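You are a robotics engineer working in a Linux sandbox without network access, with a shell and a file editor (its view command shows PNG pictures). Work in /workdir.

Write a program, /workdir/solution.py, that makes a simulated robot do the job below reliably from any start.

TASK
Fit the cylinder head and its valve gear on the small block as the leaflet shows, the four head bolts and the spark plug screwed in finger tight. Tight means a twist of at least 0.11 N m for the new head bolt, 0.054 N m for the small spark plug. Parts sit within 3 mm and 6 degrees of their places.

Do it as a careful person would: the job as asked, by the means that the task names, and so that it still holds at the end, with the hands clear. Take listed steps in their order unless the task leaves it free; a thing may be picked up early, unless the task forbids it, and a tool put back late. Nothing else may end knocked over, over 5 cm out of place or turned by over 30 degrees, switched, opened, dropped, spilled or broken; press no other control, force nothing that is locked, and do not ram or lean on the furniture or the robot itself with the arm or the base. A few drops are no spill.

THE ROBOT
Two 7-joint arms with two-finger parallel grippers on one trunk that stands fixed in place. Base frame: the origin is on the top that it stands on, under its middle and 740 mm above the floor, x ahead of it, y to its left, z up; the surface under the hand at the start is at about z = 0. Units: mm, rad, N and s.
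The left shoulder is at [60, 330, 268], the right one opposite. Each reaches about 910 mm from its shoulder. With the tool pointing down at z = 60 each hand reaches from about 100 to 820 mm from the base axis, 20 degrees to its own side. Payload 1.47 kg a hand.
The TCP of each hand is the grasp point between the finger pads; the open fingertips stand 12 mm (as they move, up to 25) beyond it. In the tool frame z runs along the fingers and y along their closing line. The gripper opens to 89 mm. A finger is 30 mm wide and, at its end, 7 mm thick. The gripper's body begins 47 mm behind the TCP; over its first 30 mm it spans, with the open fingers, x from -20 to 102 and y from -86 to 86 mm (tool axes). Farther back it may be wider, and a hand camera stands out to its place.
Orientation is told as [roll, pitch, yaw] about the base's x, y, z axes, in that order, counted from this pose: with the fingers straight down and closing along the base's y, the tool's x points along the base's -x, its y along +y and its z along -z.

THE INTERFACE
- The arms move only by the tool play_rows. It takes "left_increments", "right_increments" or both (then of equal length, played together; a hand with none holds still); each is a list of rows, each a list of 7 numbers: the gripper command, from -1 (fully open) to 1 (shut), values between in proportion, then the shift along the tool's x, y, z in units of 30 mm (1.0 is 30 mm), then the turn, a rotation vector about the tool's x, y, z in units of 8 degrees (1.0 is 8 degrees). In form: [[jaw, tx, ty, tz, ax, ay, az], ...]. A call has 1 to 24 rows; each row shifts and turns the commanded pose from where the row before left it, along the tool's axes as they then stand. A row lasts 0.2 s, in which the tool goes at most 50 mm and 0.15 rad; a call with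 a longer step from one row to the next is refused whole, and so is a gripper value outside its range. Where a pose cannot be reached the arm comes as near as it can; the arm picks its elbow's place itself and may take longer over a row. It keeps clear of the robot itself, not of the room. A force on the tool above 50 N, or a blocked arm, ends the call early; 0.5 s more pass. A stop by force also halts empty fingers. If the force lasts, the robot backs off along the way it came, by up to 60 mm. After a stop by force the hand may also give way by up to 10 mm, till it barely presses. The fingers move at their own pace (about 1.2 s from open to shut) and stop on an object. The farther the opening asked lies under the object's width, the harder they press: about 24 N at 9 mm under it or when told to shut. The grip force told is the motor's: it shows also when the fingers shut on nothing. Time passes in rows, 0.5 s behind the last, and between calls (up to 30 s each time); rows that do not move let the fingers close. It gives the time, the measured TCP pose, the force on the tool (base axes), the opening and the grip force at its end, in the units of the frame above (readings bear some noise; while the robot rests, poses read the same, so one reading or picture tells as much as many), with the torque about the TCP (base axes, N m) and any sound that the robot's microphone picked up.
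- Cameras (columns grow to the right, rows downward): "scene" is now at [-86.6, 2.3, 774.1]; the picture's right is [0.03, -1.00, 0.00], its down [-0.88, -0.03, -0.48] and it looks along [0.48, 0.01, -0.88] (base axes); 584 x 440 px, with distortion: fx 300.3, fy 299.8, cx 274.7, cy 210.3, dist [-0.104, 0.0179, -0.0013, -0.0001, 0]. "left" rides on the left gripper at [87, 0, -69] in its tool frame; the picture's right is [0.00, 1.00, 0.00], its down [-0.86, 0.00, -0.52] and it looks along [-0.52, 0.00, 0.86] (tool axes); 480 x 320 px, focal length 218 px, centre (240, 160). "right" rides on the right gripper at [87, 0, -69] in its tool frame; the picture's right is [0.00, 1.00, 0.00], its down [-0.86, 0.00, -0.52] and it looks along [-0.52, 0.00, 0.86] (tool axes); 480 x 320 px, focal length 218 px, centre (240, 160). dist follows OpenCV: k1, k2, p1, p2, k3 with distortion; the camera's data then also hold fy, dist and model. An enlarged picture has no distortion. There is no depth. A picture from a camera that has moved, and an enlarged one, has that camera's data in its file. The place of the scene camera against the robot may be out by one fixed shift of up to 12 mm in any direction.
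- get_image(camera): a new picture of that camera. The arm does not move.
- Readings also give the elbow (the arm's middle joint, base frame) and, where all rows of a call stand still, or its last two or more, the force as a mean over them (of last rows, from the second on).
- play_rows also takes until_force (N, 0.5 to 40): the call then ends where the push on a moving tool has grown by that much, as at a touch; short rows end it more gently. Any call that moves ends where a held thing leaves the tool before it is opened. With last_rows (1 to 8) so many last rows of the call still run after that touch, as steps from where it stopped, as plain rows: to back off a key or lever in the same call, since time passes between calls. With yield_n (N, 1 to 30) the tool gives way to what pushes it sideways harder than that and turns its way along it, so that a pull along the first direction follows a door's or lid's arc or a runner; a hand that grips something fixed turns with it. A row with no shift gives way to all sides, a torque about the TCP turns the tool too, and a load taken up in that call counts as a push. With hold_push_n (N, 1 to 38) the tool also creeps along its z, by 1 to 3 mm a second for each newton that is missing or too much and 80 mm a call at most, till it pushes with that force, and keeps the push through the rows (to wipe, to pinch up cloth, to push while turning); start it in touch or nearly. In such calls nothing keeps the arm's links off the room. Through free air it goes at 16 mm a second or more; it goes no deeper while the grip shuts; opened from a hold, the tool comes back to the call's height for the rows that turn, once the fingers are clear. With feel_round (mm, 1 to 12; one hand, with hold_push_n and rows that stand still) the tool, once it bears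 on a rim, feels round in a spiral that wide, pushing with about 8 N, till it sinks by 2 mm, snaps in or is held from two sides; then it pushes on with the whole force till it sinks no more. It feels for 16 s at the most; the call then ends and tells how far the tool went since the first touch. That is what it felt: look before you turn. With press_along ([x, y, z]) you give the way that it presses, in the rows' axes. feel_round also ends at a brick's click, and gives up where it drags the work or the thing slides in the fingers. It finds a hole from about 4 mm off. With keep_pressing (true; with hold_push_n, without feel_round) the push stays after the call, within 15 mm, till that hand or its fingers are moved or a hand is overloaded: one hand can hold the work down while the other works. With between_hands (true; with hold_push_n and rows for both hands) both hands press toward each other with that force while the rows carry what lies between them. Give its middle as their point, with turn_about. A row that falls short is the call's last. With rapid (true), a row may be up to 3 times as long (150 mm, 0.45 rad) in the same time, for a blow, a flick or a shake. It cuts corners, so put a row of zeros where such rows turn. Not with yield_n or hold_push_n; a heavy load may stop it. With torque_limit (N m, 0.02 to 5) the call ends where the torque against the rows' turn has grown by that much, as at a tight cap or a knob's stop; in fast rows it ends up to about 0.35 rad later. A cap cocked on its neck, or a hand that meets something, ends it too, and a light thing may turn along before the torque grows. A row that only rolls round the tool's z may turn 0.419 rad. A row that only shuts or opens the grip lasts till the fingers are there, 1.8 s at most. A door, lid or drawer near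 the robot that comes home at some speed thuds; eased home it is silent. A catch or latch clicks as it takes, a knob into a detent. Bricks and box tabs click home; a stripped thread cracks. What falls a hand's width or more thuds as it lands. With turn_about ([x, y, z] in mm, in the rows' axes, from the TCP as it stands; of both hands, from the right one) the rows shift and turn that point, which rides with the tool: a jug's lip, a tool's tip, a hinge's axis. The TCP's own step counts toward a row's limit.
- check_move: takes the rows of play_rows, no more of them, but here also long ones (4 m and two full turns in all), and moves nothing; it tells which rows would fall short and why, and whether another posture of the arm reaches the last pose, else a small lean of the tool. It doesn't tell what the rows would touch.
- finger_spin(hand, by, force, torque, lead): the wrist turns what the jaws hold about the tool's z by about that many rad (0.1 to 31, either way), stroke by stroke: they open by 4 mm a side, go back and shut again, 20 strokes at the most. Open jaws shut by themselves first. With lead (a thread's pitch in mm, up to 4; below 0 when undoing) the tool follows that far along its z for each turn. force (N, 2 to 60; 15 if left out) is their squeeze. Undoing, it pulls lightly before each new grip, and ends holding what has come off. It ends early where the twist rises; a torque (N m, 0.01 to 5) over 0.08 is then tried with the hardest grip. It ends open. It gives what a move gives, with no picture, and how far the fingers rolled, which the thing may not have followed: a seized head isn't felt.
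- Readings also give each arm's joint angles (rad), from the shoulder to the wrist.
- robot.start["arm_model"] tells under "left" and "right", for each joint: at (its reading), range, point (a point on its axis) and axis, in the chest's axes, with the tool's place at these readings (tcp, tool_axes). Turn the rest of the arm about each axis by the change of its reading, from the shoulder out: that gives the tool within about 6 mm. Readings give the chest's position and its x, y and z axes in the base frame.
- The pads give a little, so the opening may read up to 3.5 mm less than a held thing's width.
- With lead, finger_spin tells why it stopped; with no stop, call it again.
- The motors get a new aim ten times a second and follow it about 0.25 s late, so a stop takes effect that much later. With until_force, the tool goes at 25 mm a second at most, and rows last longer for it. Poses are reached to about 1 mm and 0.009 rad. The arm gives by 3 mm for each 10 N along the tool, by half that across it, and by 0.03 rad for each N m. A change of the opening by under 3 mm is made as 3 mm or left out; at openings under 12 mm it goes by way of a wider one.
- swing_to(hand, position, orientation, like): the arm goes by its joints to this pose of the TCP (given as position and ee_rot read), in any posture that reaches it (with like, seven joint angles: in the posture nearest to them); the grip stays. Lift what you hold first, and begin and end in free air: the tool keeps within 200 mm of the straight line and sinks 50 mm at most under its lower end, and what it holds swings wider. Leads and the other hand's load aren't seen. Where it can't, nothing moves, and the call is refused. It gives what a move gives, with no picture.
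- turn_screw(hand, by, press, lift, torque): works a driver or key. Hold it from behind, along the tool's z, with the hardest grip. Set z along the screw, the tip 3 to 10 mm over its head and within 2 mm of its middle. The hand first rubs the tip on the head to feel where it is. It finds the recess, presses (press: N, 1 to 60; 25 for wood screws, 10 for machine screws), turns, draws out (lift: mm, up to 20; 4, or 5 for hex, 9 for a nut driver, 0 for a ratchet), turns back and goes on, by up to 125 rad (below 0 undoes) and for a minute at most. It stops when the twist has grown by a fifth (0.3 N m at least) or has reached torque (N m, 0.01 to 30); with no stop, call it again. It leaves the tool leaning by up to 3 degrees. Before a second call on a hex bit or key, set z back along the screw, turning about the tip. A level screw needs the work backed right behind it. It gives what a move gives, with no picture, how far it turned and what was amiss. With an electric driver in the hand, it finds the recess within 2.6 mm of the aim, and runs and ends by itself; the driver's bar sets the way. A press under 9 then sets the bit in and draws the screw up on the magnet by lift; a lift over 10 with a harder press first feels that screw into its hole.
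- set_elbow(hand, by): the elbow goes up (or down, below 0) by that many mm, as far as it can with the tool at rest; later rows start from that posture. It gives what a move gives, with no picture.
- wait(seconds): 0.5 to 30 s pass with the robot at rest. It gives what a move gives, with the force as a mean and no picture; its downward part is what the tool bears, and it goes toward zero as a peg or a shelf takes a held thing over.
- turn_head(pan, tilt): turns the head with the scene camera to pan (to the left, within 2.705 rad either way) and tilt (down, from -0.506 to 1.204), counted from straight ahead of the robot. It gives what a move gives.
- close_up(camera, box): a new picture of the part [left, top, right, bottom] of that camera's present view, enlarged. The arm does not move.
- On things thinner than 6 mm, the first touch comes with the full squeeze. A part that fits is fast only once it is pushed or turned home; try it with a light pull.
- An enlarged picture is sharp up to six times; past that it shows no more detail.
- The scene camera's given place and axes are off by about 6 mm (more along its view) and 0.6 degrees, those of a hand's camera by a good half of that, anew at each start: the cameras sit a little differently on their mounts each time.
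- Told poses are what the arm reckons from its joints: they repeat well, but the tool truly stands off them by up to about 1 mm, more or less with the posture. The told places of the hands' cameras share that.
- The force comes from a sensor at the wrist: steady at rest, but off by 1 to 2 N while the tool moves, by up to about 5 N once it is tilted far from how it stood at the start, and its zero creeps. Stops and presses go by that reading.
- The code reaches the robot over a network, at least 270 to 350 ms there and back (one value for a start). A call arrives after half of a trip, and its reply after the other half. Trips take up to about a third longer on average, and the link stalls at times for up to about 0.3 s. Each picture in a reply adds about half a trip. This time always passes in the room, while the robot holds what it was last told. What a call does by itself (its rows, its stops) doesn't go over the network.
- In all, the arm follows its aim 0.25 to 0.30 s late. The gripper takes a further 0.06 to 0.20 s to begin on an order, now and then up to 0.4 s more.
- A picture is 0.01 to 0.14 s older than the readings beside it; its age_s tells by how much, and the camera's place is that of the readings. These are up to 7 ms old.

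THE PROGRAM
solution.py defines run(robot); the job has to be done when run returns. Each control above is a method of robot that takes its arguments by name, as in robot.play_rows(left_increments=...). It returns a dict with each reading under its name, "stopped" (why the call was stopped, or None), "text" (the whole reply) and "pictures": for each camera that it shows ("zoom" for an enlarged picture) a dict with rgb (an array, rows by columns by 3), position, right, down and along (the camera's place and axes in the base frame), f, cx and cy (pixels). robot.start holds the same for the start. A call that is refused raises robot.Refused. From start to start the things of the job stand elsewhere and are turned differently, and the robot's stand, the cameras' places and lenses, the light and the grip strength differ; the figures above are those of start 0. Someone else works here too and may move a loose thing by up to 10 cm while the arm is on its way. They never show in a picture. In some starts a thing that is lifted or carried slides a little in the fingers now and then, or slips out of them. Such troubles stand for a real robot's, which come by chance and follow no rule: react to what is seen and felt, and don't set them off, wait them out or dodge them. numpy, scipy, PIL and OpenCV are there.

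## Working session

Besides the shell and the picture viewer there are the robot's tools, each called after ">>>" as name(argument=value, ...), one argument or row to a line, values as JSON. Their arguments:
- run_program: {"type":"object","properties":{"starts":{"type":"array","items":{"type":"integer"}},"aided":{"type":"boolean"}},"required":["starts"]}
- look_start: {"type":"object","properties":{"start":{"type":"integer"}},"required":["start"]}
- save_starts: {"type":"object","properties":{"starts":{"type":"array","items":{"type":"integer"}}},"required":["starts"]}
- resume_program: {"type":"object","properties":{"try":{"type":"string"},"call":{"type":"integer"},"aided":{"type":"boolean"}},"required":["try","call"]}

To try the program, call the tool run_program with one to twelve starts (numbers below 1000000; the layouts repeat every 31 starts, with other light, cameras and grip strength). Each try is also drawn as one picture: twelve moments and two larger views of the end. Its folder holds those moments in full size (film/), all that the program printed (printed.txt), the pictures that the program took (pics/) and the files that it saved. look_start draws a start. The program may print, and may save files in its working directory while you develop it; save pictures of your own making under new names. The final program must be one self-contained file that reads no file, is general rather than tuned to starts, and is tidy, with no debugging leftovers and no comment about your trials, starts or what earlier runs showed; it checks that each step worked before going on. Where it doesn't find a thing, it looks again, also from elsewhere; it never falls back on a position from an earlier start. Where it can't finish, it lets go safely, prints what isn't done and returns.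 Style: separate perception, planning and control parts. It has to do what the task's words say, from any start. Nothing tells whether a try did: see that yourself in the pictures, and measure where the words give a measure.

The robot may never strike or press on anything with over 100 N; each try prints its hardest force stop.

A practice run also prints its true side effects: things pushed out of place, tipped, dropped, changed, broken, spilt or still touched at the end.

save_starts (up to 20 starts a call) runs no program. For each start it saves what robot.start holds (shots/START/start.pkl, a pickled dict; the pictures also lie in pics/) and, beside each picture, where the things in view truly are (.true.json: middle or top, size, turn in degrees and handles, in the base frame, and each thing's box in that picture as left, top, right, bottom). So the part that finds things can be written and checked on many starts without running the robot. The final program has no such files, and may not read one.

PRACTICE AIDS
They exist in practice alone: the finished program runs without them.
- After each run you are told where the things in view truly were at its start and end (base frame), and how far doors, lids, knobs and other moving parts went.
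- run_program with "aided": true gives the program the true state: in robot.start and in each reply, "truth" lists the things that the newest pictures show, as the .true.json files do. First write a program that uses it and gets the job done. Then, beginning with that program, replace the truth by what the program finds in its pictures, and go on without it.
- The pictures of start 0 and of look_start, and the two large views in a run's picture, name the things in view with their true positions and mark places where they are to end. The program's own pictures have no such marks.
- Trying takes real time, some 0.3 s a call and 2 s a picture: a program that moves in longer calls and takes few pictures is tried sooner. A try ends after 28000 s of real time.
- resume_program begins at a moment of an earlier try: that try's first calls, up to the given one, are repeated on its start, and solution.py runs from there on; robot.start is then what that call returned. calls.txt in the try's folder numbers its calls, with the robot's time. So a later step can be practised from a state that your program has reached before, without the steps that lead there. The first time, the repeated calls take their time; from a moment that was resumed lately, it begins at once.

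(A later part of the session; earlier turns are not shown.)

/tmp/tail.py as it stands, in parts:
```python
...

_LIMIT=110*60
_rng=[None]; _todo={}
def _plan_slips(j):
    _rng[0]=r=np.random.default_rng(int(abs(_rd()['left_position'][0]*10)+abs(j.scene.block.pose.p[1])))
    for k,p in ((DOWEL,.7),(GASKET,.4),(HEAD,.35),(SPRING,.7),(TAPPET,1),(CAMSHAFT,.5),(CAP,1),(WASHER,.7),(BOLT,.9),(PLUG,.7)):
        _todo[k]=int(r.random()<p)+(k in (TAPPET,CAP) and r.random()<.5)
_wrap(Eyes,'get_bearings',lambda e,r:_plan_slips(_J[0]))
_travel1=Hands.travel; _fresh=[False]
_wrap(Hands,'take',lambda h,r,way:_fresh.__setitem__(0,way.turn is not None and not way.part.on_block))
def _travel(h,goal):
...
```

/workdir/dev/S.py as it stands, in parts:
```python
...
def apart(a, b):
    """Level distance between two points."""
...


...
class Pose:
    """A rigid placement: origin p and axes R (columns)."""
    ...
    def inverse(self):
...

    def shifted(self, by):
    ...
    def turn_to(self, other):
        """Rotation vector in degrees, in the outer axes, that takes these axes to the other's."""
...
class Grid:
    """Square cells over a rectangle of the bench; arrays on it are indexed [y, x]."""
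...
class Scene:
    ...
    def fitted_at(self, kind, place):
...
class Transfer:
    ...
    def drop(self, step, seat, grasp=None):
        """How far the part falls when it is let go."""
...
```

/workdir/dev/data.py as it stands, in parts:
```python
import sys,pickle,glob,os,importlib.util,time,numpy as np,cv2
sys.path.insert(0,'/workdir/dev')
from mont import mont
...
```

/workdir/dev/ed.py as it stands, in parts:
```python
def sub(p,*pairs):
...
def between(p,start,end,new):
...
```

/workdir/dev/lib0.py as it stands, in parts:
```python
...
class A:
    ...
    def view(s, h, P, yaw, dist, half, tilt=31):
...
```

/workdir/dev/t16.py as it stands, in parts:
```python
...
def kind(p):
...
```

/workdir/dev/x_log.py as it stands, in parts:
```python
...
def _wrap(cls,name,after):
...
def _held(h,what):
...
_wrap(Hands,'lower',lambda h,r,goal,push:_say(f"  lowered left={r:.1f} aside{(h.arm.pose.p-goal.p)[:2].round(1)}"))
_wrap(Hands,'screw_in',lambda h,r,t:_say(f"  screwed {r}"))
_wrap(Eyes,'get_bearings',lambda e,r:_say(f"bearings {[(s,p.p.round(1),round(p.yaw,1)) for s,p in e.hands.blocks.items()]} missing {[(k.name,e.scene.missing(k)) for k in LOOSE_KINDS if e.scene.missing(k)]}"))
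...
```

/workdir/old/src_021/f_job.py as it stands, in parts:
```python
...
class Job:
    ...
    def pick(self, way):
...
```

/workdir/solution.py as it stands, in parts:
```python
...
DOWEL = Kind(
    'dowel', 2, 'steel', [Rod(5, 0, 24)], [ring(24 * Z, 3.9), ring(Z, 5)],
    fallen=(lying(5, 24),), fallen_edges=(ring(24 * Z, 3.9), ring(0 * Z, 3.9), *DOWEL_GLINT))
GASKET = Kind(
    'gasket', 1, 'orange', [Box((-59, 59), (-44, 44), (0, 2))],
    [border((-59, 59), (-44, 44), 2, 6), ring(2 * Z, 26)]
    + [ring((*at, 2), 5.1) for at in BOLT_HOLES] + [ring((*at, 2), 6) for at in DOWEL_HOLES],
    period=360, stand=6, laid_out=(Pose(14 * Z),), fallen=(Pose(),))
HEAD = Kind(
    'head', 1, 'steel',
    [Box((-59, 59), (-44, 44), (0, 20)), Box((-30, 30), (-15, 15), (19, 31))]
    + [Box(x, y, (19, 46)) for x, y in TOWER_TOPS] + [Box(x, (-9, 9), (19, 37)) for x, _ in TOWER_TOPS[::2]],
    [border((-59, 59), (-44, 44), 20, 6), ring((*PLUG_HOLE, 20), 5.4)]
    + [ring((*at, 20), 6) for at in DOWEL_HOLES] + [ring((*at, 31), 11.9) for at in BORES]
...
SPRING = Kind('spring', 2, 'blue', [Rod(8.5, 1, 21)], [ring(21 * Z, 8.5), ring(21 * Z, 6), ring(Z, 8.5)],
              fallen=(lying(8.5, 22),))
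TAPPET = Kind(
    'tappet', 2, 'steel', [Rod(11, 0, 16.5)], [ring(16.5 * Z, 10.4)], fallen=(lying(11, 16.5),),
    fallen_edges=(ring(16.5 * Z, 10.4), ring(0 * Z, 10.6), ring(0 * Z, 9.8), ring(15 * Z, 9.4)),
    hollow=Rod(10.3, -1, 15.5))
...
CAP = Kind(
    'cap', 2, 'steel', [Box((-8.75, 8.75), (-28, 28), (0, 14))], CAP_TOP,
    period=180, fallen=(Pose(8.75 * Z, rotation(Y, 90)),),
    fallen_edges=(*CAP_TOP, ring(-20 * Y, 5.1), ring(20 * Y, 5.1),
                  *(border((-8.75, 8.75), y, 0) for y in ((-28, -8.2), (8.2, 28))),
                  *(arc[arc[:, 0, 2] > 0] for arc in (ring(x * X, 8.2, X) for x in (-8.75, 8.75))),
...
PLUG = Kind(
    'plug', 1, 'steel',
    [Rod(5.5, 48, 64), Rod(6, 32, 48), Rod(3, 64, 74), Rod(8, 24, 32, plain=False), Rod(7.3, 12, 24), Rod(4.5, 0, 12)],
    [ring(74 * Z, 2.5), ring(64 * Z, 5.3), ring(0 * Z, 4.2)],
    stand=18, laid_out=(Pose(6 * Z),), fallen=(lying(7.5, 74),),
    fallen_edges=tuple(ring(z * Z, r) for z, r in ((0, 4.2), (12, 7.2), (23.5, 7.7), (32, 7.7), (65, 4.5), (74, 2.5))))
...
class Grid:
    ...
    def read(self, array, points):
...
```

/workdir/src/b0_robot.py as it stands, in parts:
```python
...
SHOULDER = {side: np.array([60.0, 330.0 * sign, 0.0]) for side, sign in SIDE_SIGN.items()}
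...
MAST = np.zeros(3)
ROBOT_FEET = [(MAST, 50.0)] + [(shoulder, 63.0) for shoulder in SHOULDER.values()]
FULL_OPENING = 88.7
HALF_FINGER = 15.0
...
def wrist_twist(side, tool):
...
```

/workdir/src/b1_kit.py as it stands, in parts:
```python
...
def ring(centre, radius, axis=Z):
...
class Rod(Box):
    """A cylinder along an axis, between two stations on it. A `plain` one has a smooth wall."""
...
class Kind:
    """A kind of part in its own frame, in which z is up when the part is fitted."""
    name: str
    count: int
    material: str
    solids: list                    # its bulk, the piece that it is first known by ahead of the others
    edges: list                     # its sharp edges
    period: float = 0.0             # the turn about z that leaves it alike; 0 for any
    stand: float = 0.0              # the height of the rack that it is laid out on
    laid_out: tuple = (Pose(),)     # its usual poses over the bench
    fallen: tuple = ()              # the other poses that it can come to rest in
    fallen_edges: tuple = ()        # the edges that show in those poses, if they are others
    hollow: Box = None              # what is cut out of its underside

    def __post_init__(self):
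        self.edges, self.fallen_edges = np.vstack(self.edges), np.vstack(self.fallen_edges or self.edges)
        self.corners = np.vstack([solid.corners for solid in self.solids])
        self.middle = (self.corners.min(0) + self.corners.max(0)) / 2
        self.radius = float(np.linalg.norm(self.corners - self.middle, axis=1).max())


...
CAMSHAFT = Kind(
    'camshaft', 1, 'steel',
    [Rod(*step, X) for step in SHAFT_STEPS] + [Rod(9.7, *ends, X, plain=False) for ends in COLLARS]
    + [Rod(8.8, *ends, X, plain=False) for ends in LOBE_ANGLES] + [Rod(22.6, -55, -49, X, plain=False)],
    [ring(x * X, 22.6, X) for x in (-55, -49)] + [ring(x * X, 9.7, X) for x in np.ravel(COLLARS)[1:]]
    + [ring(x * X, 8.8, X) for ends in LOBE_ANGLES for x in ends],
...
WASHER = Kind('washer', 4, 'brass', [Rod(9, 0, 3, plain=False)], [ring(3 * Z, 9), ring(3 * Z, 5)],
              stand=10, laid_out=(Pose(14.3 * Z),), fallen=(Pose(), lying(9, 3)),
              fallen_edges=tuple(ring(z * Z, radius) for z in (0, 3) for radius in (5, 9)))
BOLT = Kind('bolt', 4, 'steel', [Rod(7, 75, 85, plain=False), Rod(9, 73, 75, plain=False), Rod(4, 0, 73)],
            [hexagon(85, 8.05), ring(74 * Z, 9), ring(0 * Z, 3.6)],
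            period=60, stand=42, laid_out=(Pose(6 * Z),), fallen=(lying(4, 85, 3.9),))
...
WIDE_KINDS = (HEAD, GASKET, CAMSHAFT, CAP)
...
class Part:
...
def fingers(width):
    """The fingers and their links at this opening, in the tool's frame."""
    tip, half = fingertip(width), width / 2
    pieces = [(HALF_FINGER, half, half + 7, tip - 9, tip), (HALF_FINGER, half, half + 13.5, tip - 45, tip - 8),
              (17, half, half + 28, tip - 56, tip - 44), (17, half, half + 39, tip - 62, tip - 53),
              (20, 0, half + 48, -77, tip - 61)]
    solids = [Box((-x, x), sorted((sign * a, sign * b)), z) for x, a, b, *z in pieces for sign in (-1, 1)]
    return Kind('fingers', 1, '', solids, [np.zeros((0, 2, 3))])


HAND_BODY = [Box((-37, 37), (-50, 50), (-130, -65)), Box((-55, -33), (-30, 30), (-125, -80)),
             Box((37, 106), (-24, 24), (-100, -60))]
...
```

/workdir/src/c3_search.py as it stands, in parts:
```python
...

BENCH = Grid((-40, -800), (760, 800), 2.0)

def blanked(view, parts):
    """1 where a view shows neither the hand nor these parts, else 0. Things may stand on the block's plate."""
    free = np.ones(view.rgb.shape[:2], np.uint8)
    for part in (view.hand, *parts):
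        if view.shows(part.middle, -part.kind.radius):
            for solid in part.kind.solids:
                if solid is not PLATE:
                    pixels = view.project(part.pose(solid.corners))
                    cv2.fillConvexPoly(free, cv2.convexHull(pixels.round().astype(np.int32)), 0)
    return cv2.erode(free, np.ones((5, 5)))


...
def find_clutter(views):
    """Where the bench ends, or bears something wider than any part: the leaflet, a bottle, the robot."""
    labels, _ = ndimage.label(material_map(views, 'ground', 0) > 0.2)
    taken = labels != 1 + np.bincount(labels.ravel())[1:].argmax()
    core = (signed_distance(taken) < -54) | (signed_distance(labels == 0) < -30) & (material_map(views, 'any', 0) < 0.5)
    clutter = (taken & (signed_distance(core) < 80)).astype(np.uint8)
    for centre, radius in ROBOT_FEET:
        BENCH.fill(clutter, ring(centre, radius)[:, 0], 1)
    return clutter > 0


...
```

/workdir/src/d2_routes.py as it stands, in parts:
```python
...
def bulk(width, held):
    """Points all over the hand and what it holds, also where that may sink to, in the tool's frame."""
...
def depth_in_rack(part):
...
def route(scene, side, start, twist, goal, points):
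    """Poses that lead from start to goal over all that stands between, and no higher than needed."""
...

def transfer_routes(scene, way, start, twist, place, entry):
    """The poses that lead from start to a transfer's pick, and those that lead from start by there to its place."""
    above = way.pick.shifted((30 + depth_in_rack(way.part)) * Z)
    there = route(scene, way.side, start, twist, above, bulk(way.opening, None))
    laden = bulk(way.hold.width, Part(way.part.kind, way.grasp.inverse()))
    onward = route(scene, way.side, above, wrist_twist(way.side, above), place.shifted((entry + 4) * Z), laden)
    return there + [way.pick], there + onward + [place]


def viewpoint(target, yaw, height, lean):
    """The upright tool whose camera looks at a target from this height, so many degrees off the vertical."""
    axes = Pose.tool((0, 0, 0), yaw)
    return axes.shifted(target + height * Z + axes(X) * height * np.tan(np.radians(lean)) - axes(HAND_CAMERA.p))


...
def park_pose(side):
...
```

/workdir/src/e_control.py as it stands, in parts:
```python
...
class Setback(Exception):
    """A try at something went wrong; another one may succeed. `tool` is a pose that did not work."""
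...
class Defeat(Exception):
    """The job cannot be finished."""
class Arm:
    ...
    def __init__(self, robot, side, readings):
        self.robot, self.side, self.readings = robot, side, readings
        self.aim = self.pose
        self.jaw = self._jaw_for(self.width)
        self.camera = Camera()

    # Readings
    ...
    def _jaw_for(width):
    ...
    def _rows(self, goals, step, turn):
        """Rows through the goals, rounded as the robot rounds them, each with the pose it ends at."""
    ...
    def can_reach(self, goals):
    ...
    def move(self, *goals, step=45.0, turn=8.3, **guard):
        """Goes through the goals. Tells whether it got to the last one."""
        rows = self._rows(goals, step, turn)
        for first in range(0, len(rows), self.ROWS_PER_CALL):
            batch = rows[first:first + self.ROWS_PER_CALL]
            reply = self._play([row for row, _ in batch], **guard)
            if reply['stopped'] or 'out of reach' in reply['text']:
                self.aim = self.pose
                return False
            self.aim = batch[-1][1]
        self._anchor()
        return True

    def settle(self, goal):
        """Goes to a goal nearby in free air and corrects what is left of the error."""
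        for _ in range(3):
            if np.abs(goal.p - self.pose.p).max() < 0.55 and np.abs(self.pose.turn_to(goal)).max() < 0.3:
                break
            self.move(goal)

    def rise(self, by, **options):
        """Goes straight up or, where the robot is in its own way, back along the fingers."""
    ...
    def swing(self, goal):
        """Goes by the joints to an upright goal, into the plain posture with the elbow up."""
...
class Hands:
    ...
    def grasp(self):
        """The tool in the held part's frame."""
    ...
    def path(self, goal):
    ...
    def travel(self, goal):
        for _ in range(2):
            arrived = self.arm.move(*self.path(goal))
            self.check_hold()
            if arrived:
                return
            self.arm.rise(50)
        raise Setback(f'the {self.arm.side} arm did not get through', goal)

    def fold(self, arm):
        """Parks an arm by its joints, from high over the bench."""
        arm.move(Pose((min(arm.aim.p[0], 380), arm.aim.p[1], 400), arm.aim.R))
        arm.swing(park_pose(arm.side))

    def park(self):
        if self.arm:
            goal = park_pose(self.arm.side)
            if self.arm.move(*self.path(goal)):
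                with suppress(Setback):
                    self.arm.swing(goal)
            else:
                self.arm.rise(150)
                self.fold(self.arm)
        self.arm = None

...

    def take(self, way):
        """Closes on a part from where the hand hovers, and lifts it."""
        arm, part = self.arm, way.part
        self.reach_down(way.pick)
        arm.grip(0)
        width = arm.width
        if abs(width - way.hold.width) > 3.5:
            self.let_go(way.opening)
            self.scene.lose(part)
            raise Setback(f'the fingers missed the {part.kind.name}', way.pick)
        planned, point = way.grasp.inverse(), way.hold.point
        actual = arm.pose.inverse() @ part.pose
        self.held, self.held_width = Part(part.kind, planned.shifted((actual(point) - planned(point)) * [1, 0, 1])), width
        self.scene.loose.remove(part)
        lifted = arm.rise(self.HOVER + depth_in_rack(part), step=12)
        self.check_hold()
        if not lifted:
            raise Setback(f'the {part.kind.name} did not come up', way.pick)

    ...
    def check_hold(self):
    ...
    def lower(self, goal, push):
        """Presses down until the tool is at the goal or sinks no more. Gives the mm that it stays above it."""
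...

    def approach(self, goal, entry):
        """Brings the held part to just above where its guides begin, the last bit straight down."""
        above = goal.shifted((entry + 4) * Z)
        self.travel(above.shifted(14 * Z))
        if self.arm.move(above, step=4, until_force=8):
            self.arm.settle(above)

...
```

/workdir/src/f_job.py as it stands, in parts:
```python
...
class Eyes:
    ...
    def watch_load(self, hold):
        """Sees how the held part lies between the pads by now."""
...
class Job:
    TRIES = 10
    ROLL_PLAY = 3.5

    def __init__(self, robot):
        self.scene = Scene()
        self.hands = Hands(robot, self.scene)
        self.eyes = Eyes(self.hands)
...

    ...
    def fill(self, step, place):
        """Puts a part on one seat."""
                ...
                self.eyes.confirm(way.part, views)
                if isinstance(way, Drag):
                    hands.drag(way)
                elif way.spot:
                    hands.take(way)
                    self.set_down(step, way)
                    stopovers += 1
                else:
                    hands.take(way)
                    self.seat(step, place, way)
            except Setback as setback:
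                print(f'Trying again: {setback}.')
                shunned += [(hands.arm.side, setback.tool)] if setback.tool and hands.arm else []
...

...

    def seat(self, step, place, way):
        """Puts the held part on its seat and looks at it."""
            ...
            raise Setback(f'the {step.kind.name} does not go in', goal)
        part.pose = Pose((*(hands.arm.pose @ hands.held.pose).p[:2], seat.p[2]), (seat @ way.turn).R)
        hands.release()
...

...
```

```bash
cd /workdir; cat > /tmp/e1.py <<'EOF'
import sys; sys.path.insert(0,'/workdir/dev')
from ed import *
sub('c3_search.py',
 ("BENCH = Grid((-40, -800), (760, 800), 2.0)","BENCH = Grid((-6, -800), (760, 800), 2.0)"),
 ('''neither the hand nor these parts, else 0.''','''neither the robot nor these parts, else 0.'''),
 ("for part in (view.hand, *parts):","for part in (view.hand, *POSTS, *parts):"),
 ('''    for centre, radius in ROBOT_FEET:
        BENCH.fill(clutter, ring(centre, radius)[:, 0], 1)
''','''    for post in POSTS:
        BENCH.fill(clutter, post.corners, 1)
'''))
sub('b0_robot.py',("ROBOT_FEET = [(MAST, 50.0)] + [(shoulder, 63.0) for shoulder in SHOULDER.values()]\n",""))
sub('b1_kit.py',
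 ('''    edges: list                     # its sharp edges
''','''    edges: tuple = (np.zeros((0, 2, 3)),)       # its sharp edges
'''),
 ("    return Kind('fingers', 1, '', solids, [np.zeros((0, 2, 3))])\n","    return Kind('fingers', 1, '', solids)\n"),
 ("HAND_BODY = [","""POSTS = [Part(Kind('mast', 1, '', [Rod(50, 0, 260)]), Pose(MAST))] + [
    Part(Kind('foot', 2, '', [Rod(50, 0, 260), Rod(63, 0, 12)]), Pose(shoulder)) for shoulder in SHOULDER.values()]
HAND_BODY = ["""))
sub('e_control.py',
 ('''        self.aim = self.pose
        self.jaw = self._jaw_for(self.width)
''','''        self.aim = self.pose
        self.trail = [self.aim]     # the poses that the last move was to go through
        self.jaw = self._jaw_for(self.width)
'''),
 ('''        rows = self._rows(goals, step, turn)
        for first in''','''        rows = self._rows(goals, step, turn)
        self.trail = [self.aim] + [at for _, at in rows]
        for first in'''),
 ('''    def settle(self, goal):''','''    def back_out(self):
        """Goes back some way along a move that did not get through."""
        pose = self.pose
        reached = np.argmin([np.linalg.norm(at.p - pose.p) + np.linalg.norm(at.turn_to(pose)) for at in self.trail])
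        self.move(*self.trail[:max(reached, 1)][:-7:-1])

    def settle(self, goal):'''),
 ('''                return
            self.arm.rise(50)
''','''                return
            self.arm.back_out()
            self.arm.rise(50)
'''),
 ('''        arm.swing(park_pose(arm.side))

''','''        if arm.pose.p[2] < 220:
            raise Defeat(f'the {arm.side} arm is stuck')
        arm.swing(park_pose(arm.side))

'''),
 ('''            else:
                self.arm.rise(150)
''','''            else:
                self.arm.back_out()
                self.arm.rise(150)
'''),
 ('''    def take(self, way):
''','''    def take(self, way, lift=HOVER):
'''),
 ("lifted = arm.rise(self.HOVER + depth_in_rack(part), step=12)","lifted = arm.rise(lift + depth_in_rack(part), step=12)"),
 ('''    def approach(self, goal, entry):''','''    def swivel(self, goal):
        """Brings the tool to a goal by turning the held part about its own origin."""
        start, end = self.arm.aim @ self.held.pose, goal @ self.held.pose
        spin = start.turn_to(end)
        shares = np.linspace(0, 1, int(np.linalg.norm(spin) / 3) + 2)[1:]
        turned = self.arm.move(*(start.turned(spin, share).shifted(share * (end.p - start.p)) @ self.grasp for share in shares))
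        self.check_hold()
        if not turned:
            raise Setback(f'the {self.held.kind.name} could not be turned', goal)
        self.arm.settle(goal)

    def approach(self, goal, entry):'''))
sub('f_job.py',
 ('''                else:
                    hands.take(way)
                    self.seat(step, place, way)
''','''                else:
                    self.seat(step, place, way)
'''),
 ('''            if isinstance(way, Drag):
                return way, views
            goal = way.place(step, step.seat(self.scene, place))
            paths = transfer_routes(self.scene, way, hands.arm.aim, hands.arm.twist, goal, step.entry)
            refused = next((path[-1] for path in paths if not hands.arm.can_reach(path)), None)
''','''            paths = routes_of(self.scene, way, hands.arm.aim, hands.arm.twist, step, step.seat(self.scene, place))
            refused = next((path[-1] for path in paths if not hands.arm.can_reach(path)), None)
'''),
 ('''        with suppress(Setback):
            hands.park()
''','''        with suppress(Setback, Defeat):
            hands.park()
'''))
between('f_job.py','''    def seat(self, step, place, way):''','''        part.pose = Pose((*(hands.arm.pose @ hands.held.pose)''','''    def bring(self, step, seat, way):
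        """Takes a part, carries it over and presses it onto its seat."""
        hands = self.hands
        washer = self.scene.fitted_at(WASHER, seat.p) if step.kind is BOLT else None
        aim = seat.shifted((washer.pose.p - seat.p) * [0.5, 0.5, 0]) if washer else seat
        hands.take(way)
        if step.kind in WIDE_KINDS:
            hands.travel(way.place(step, aim, hands.grasp).shifted((step.entry + 18) * Z))
            self.eyes.watch_load(way.hold)
        goal = way.place(step, aim, hands.grasp)
        insert = hands.ease_in if step.snug else hands.insert
        if not insert(goal, step.entry - way.drop(step, aim, hands.grasp), step.push, step.slack):
            hands.arm.move(goal.shifted((step.entry + 8) * Z), step=12)
            raise Setback(f'the {step.kind.name} does not go in', goal)

    def turn_shaft(self, step, seat, way):
        """Turns the camshaft in its saddles, raised just so far that its lobes clear the tappets."""
        hands = self.hands
        hands.take(way, lift=max(1, seat.p[2] + self.LOBE_ROOM - way.part.pose.p[2]))
        goal = way.place(step, seat, hands.grasp)
        hands.swivel(goal.shifted(self.LOBE_ROOM * Z))
        hands.lower(goal, step.push)

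    def seat(self, step, place, way):
        """Puts a part on its seat and looks at it."""
        hands, scene, part = self.hands, self.scene, way.part
        seat = step.seat(scene, place)
        off = seat.inverse() @ part.pose
        if step.kind is CAMSHAFT and apart(off.p, (0, 0)) < 3.5 and off.p[2] < 7 and off.R[0, 0] > 0.995:
            self.turn_shaft(step, seat, way)
        else:
            self.bring(step, seat, way)
''')
sub('f_job.py',("    ROLL_PLAY = 3.5\n","    ROLL_PLAY = 3.5\n    LOBE_ROOM = 6.5\n"))
between('d2_routes.py','def transfer_routes(','def viewpoint(','''def routes_of(scene, way, start, twist, step, seat):
    """The poses that lead from start to a way's pick, and those that lead from start by there to its end."""
    above = way.pick.shifted((30 + depth_in_rack(way.part)) * Z)
    there = route(scene, way.side, start, twist, above, bulk(way.opening, None))
    if isinstance(way, Drag):
        return [there + [way.pick, way.pick.shifted(way.by), way.pick]]
    laden, place = bulk(way.hold.width, Part(way.part.kind, way.grasp.inverse())), way.place(step, seat)
    onward = route(scene, way.side, above, wrist_twist(way.side, above), place.shifted((step.entry + 4) * Z), laden)
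    return [there + [way.pick], there + onward + [place]]


''')
EOF
cat dev/ed.py; python3 /tmp/e1.py; sed -n '/def bring/,/def inspect/p' src/f_job.py; grep -rn "ROBOT_FEET\|transfer_routes" src dev/*.py | cut -c1-120; rm -f /tmp/sc_*.pkl; python3 dev/data.py dev/x_log.py; time python3 dev/t55.py 1
```

```text
def sub(p,*pairs):
    p='/workdir/src/'+p if '/' not in p else p
    s=open(p).read()
    for a,b in pairs:
        assert s.count(a)==1,(p,a,s.count(a))
        s=s.replace(a,b)
    open(p,'w').write(s)
def between(p,start,end,new):
    p='/workdir/src/'+p if '/' not in p else p
    s=open(p).read(); assert s.count(start)==1,(start,s.count(start))
    a=s.index(start); b=s.index(end,a+1) if end else len(s)
    open(p,'w').write(s[:a]+new+s[b:])
    def bring(self, step, seat, way):
        """Takes a part, carries it over and presses it onto its seat."""
        hands = self.hands
        washer = self.scene.fitted_at(WASHER, seat.p) if step.kind is BOLT else None
        aim = seat.shifted((washer.pose.p - seat.p) * [0.5, 0.5, 0]) if washer else seat
        hands.take(way)
        if step.kind in WIDE_KINDS:
            hands.travel(way.place(step, aim, hands.grasp).shifted((step.entry + 18) * Z))
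            self.eyes.watch_load(way.hold)
        goal = way.place(step, aim, hands.grasp)
        insert = hands.ease_in if step.snug else hands.insert
        if not insert(goal, step.entry - way.drop(step, aim, hands.grasp), step.push, step.slack):
            hands.arm.move(goal.shifted((step.entry + 8) * Z), step=12)
            raise Setback(f'the {step.kind.name} does not go in', goal)

    def turn_shaft(self, step, seat, way):
        """Turns the camshaft in its saddles, raised just so far that its lobes clear the tappets."""
        hands = self.hands
        hands.take(way, lift=max(1, seat.p[2] + self.LOBE_ROOM - way.part.pose.p[2]))
        goal = way.place(step, seat, hands.grasp)
        hands.swivel(goal.shifted(self.LOBE_ROOM * Z))
        hands.lower(goal, step.push)

    def seat(self, step, place, way):
        """Puts a part on its seat and looks at it."""
        hands, scene, part = self.hands, self.scene, way.part
        seat = step.seat(scene, place)
        off = seat.inverse() @ part.pose
        if step.kind is CAMSHAFT and apart(off.p, (0, 0)) < 3.5 and off.p[2] < 7 and off.R[0, 0] > 0.995:
            self.turn_shaft(step, seat, way)
        else:
            self.bring(step, seat, way)
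        part.pose = Pose((*(hands.arm.pose @ hands.held.pose).p[:2], seat.p[2]), (seat @ way.turn).R)
        hands.release()
        if not self.inspect(step, place, part, meant=abs(roll_of(way.turn)) < 1):
            scene.lose(part)
            if not self.eyes.seek(step.kind, seat.p):
                scene.fitted.append(part)

    def inspect(self, step, place, part, meant):
dev/S.py:116:ROBOT_FEET = [(MAST, 50.0)] + [(shoulder, 63.0) for shoulder in SHOULDER.values()]
dev/S.py:789:    for centre, radius in ROBOT_FEET:
dev/S.py:1506:def transfer_routes(scene, way, start, twist, place, entry):
dev/S.py:2203:            paths = transfer_routes(self.scene, way, hands.arm.aim, hands.arm.twist, goal, step.entry)
193 44
[10.39]
[(0.45, array([  68.92, -256.23,   16.6 ]), array([ 0.98, -0.17, -0.12])), (0.06, array([628.35,  60.38,  16.6 ]), array([ 0.83,  0.55, -0.12])), (np.float64(0.03), array([ 660.49, -714.19,   16.6 ]), array([-0.79, -0.6 , -0.12]))]
  way right hold 1 lean -35 crowd 174 None 0s
real	0m49.878s
user	0m52.286s
sys	0m3.062s
```

```bash
cd /workdir; (timeout 500 python3 dev/mock.py 1 2>&1 | tail -8) ; for d in runs/0{2,3}*_start*; do [ -f $d/log.txt ] || continue; if ! grep -q FORCED $d/log.txt; then n=$(grep -c "slipped out" $d/log.txt); w=$(grep -c " way " $d/log.txt); echo "$(basename $d) ways=$w slips=$n $(grep -B3 'slipped out' $d/log.txt | grep -o 'the [a-z]* slipped' | awk '{printf $2" "}')"; fi; done | awk '{print}' | column -c 200
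```

```text
bash: column: command not found
```

```bash
cd /workdir; cat dev/mock.py | head -70; for d in runs/0{2,3}*_start*; do [ -f $d/log.txt ] || continue; if ! grep -q FORCED $d/log.txt; then n=$(grep -c "slipped out" $d/log.txt); w=$(grep -c " way " $d/log.txt); echo -n "$(basename $d | sed s/_start/:/) $w/$n $(grep 'slipped out' $d/log.txt | grep -o 'the [a-z]* slipped' | awk '{printf $2" "}'); "; fi; done
```

```text
import sys,os; sys.path.insert(0,'/workdir/dev')
import data, pickle, numpy as np
from scipy.spatial.transform import Rotation
data.build(os.environ.get('TAIL','/workdir/dev/x_log.py'),'/tmp/M.py'); sys.path.insert(0,'/tmp'); os.makedirs('/tmp/mock',exist_ok=True); os.chdir('/tmp/mock')
import M
K={k.name:k for k in (M.BLOCK,*M.LOOSE_KINDS)}; mk=lambda t:M.Part(K[t[0]],M.Pose(t[1],t[2]))
b,l,cl,rel=pickle.load(open(f'/tmp/scene{sys.argv[1]}.pkl','rb'))
class Robot:
    class Refused(Exception): pass
    def __init__(s):
        s.P={'left':M.Pose.tool((317,44,374),0),'right':M.Pose.tool((403,-227,288),0)}; s.w={'left':88.7,'right':88.7}; s.t=0; s.start=s.rd()
    def rd(s,stopped=None):
        d=dict(clock=s.t,stopped=stopped,text='',pictures={})
        for k,p in s.P.items():
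            d.update({k+'_position':p.p,k+'_ee_rot':Rotation.from_matrix(p.R@M.TOOL_DOWN).as_euler('xyz'),k+'_grip_width':s.w[k],k+'_force':[0,0,0],k+'_joint angles':[0]*6+[np.radians(M.wrist_twist(k,p))*M.SIDE_SIGN[k]]})
        return d
    def play_rows(s,**k):
        side='left' if 'left_increments' in k else 'right'; rows=k[side+'_increments']; assert 1<=len(rows)<=24
        for r in rows:
            assert np.linalg.norm(r[1:4])*30<=50 and np.linalg.norm(r[4:])*8<=8.6,r
            s.P[side]=s.P[side]@M.Pose(np.array(r[1:4])*30,M.rotation(np.array(r[4:])*8,1)); s.t+=.2
            w=(1-r[0])/2*88.7; f=sys._getframe(); 
            if w<1:
                while f and f.f_code.co_name!='take': f=f.f_back
                if f: s.w[side]=f.f_locals['way'].hold.width
            else: s.w[side]=w
        if 'hold_push_n' in k:
            f=sys._getframe()
            while f and 'goal' not in f.f_locals: f=f.f_back
            s.P[side]=f.f_locals['goal']
        return s.rd()
    def check_move(s,**k): return s.rd()
    def set_elbow(s,**k): return s.rd()
    def swing_to(s,hand,position,orientation,like): s.P[hand]=M.Pose.tool(position,np.degrees(orientation[2])); return s.rd()
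    def finger_spin(s,hand,**k): s.P[hand]=s.P[hand].shifted(-7.5*M.Z); return s.rd('the twist at the wrist rose to the torque asked for')
    def close_up(s,camera,box):
        e=s.P[camera]@M.HAND_CAMERA; k=480/(box[2]-box[0]); d=s.rd()
        d['pictures']['zoom']=dict(rgb=np.full((320,480,3),120,np.uint8),f=218*k,cx=(240-box[0])*k,cy=(160-box[1])*k,position=e.p,right=e.R[:,0],down=e.R[:,1],along=e.R[:,2]); return d
M.locate=lambda part,*a,**k:(1.0,M.Part(part.kind,part.pose)); M.locate_fallen=M.locate; M.read_roll=lambda s,*a:s.pose; M.calibrate=lambda c,v,b:M.Part(b.kind,b.pose)
def fb(s,v): s.block=mk(b); s.clutter=cl
def ts(s,v):
    s.loose=[mk(x) for x in l]
    if len(sys.argv)>2:
        c=s.loose_ones(M.CAMSHAFT)[0]; c.pose=c.pose@M.Pose(R=M.rotation(M.X,float(sys.argv[2])))
M.Scene.find_block=fb; M.Scene.take_stock=ts; M.Scene.map_heights=lambda s,v:setattr(s,'relief',rel)
M.run(Robot())
020:0 20/0 ; 021:1 6/0 ; 021:2 23/0 ; 021:3 21/0 ; 021:4 19/0 ; 021:5 0/0 ; 021:6 4/0 ; 021:7 5/0 ; 021:9 8/0 ; 022:1 23/0 ; 022:2 8/0 ; 022:3 14/0 ; 022:4 14/0 ; 022:5 22/0 ; 022:6 18/0 ; 022:7 19/0 ; 022:9 14/0 ; 024:0 21/1 bolt ; 024:1 23/0 ; 024:10 25/0 ; 024:11 21/0 ; 024:12 21/0 ; 024:13 23/0 ; 024:14 3/0 ; 024:17 21/0 ; 024:18 13/0 ; 024:6 20/0 ; 024:7 23/0 ; 024:8 30/2 bolt bolt ; 026:1 23/0 ; 026:10 11/0 ; 026:14 20/0 ; 026:15 22/1 camshaft ; 026:16 22/2 washer plug ; 026:18 4/0 ; 026:19 24/2 camshaft camshaft ; 026:20 10/0 ; 026:3 24/0 ; 026:7 10/0 ; 026:8 20/0 ; 026:9 21/0 ; 027:10 0/0 ; 028:7 0/0 ; 029:10 0/0 ; 030:10 21/0 ; 030:18 13/0 ; 030:19 21/2 tappet washer ; 030:2 20/0 ; 030:20 21/0 ; 030:3 22/0 ; 030:37 27/2 cap washer ; 030:4 21/0 ; 030:42 27/3 spring spring washer ; 030:44 24/2 cap bolt ; 030:5 12/0 ; 030:7 23/0 ; 031:10 0/0 ; 031:2 0/0 ; 031:3 0/0 ;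 033:21 20/0 ; 033:22 11/0 ; 033:23 20/1 washer ; 033:24 22/0 ; 033:25 21/0 ; 033:26 23/2 cap bolt ; 033:27 20/0 ; 033:28 11/1 camshaft ; 033:29 21/0 ; 033:30 26/3 gasket washer washer ; 033:41 11/2 head camshaft ; 033:48 23/0 ; 
```

```bash
cd /workdir; tail -5 /tmp/mock/log.txt | cut -c1-200; python3 dev/mock.py 1 150; grep -n "camshaft" /tmp/mock/log.txt | cut -c1-170; tail -2 /tmp/mock/log.txt | cut -c1-300
python3 - <<'EOF'
import sys; sys.path.insert(0,'/workdir/dev')
from ed import *
sub('/workdir/dev/x_slip.py',("_LIMIT=110*60","_LIMIT=62*60"),
("((DOWEL,.7),(GASKET,.4),(HEAD,.35),(SPRING,.7),(TAPPET,1),(CAMSHAFT,.5),(CAP,1),(WASHER,.7),(BOLT,.9),(PLUG,.7))","((DOWEL,.25),(GASKET,.1),(HEAD,.15),(SPRING,.25),(TAPPET,.3),(CAMSHAFT,.5),(CAP,.35),(WASHER,.7),(BOLT,.6),(PLUG,.5))"),
("+(k in (TAPPET,CAP) and r.random()<.5)",""))
sub('/workdir/dev/x_log.py',("_wrap(Hands,'screw_in'","""_wrap(Hands,'swivel',lambda h,r,goal:_held(h,'swivelled'))
_wrap(Hands,'screw_in'"""))
EOF
cat dev/x_log.py dev/x_slip.py > /tmp/tail.py; python3 dev/data.py /tmp/tail.py; python3 -c "import ast;ast.parse(open('solution.py').read())"; rm -rf old/src_034; cp -r src old/src_034; TAIL=/tmp/tail.py python3 dev/mock.py 1 150; tail -3 /tmp/mock/log.txt | cut -c1-300
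```

```text
 728   468   23   lowered left=0.0 aside[0. 0.]
 734   470   23   placed #245 plug off[0. 0. 0.] roll0.0 ok
 742   473   23    finger_spin r [] at[308. -20. 168.] STOP=the twist at the wrist rose to the torque asked for | 
 742   473   23   screwed (True, np.float64(7.5))
 745   479   23 END []
68: 350   210   24   examined #132 camshaft [204.2 394.1  16.6] roll150.0
69: 352   210   37 way camshaft left lean0 hold2 tw6 open31 g[ 42.   9. -16.] crowd0 SPOT[160.    80.    16.41]
71: 358   215   37   gripped #134 camshaft [204.2 394.1  16.6] w19.0 F[0 0 0]
72: 360   216   37   lifted #135 camshaft [204.2 394.1  46.6] w19.0 F[0 0 0]
73: 363   225   37   entry #136 camshaft [160.   80.   40.4] w19.0 F[0 0 0]
75: 384   240   49   examined #144 camshaft [160.   80.   16.4] roll150.0
76: 386   240   63 way camshaft left lean45 hold1 tw-63 open18 g[-52.  38. -10.] crowd0 seat tilt35
78: 393   248   63   gripped #146 camshaft [160.   80.1  16.4] w6.0 F[0 0 0]
79: 395   249   63   lifted #147 camshaft [159.9  80.1  46.5] w6.0 F[0 0 0]
80: 398   255   63   entry #148 camshaft [334.7 -16.7 161. ] w6.0 F[0 0 0]
81: 401   256   63   entry #150 camshaft [334.7 -16.7 161. ] w6.0 F[0 0 0]
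83: 422   272   63   placed #158 camshaft off[-0.  0.  0.] roll70.0 AGAIN
84: 440   284   65   examined #166 camshaft [334.6 -16.7 127. ] roll70.0
85: 442   284   67 way camshaft left lean35 hold1 tw49 open18 g[-52.  22.  32.] crowd13 seat tilt35
87: 448   288   67   gripped #168 camshaft [334.6 -16.6 127. ] w6.0 F[0 0 0]
88: 450   288   67   lifted #169 camshaft [334.6 -16.6 133.4] w6.0 F[0 0 0]
90: 471   308   67   placed #177 camshaft off[0. 0. 0.] roll0.0 ok
 792   516   76   screwed (True, np.float64(7.5))
 795   521   76 END []
        ~~~~^^^^^^^
  File "/tmp/M.py", line 2368, in run
    job.do()
    ~~~~~~^^
  File "/tmp/M.py", line 2156, in do
    self.fill(*vacancies[0])
    ~~~~~~~~~^^^^^^^^^^^^^^^
  File "/tmp/M.py", line 2489, in _fill
    try: _fill1(j,step,place)
         ~~~~~~^^^^^^^^^^^^^^
  File "/tmp/M.py", line 2191, in fill
    self.seat(step, place, way)
    ~~~~~~~~~^^^^^^^^^^^^^^^^^^
  File "/tmp/M.py", line 2291, in seat
    self.turn_shaft(step, seat, way)
    ~~~~~~~~~~~~~~~^^^^^^^^^^^^^^^^^
  File "/tmp/M.py", line 2280, in turn_shaft
    hands.take(way, lift=max(1, seat.p[2] + self.LOBE_ROOM - way.part.pose.p[2]))
    ~~~~~~~~~~^^^^^^^^^^^^^^^^^^^^^^^^^^^^^^^^^^^^^^^^^^^^^^^^^^^^^^^^^^^^^^^^^^^
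  File "/tmp/M.py", line 2394, in g
    r=f(self,*a,**k); after(self,r,*a,**k); return r
                      ~~~~~^^^^^^^^^^^^^^^
TypeError: <lambda>() got an unexpected keyword argument 'lift'

                      ~~~~~^^^^^^^^^^^^^^^
TypeError: <lambda>() got an unexpected keyword argument 'lift'
```

```bash
cd /workdir; sed -i "s/_wrap(Hands,'take',lambda h,r,way:/_wrap(Hands,'take',lambda h,r,way,lift=0:/" dev/x_slip.py; cat dev/x_log.py dev/x_slip.py > /tmp/tail.py; python3 dev/data.py /tmp/tail.py;  TAIL=/tmp/tail.py python3 dev/mock.py 1 150; tail -3 /tmp/mock/log.txt | cut -c1-300; grep -c FORCED /tmp/mock/log.txt
```

```text
 747   491   73   lowered left=0.0 aside[0. 0.]
 753   493   73   placed #261 plug off[0. 0. 0.] roll0.0 ok
 755   497   73 END []
2
```

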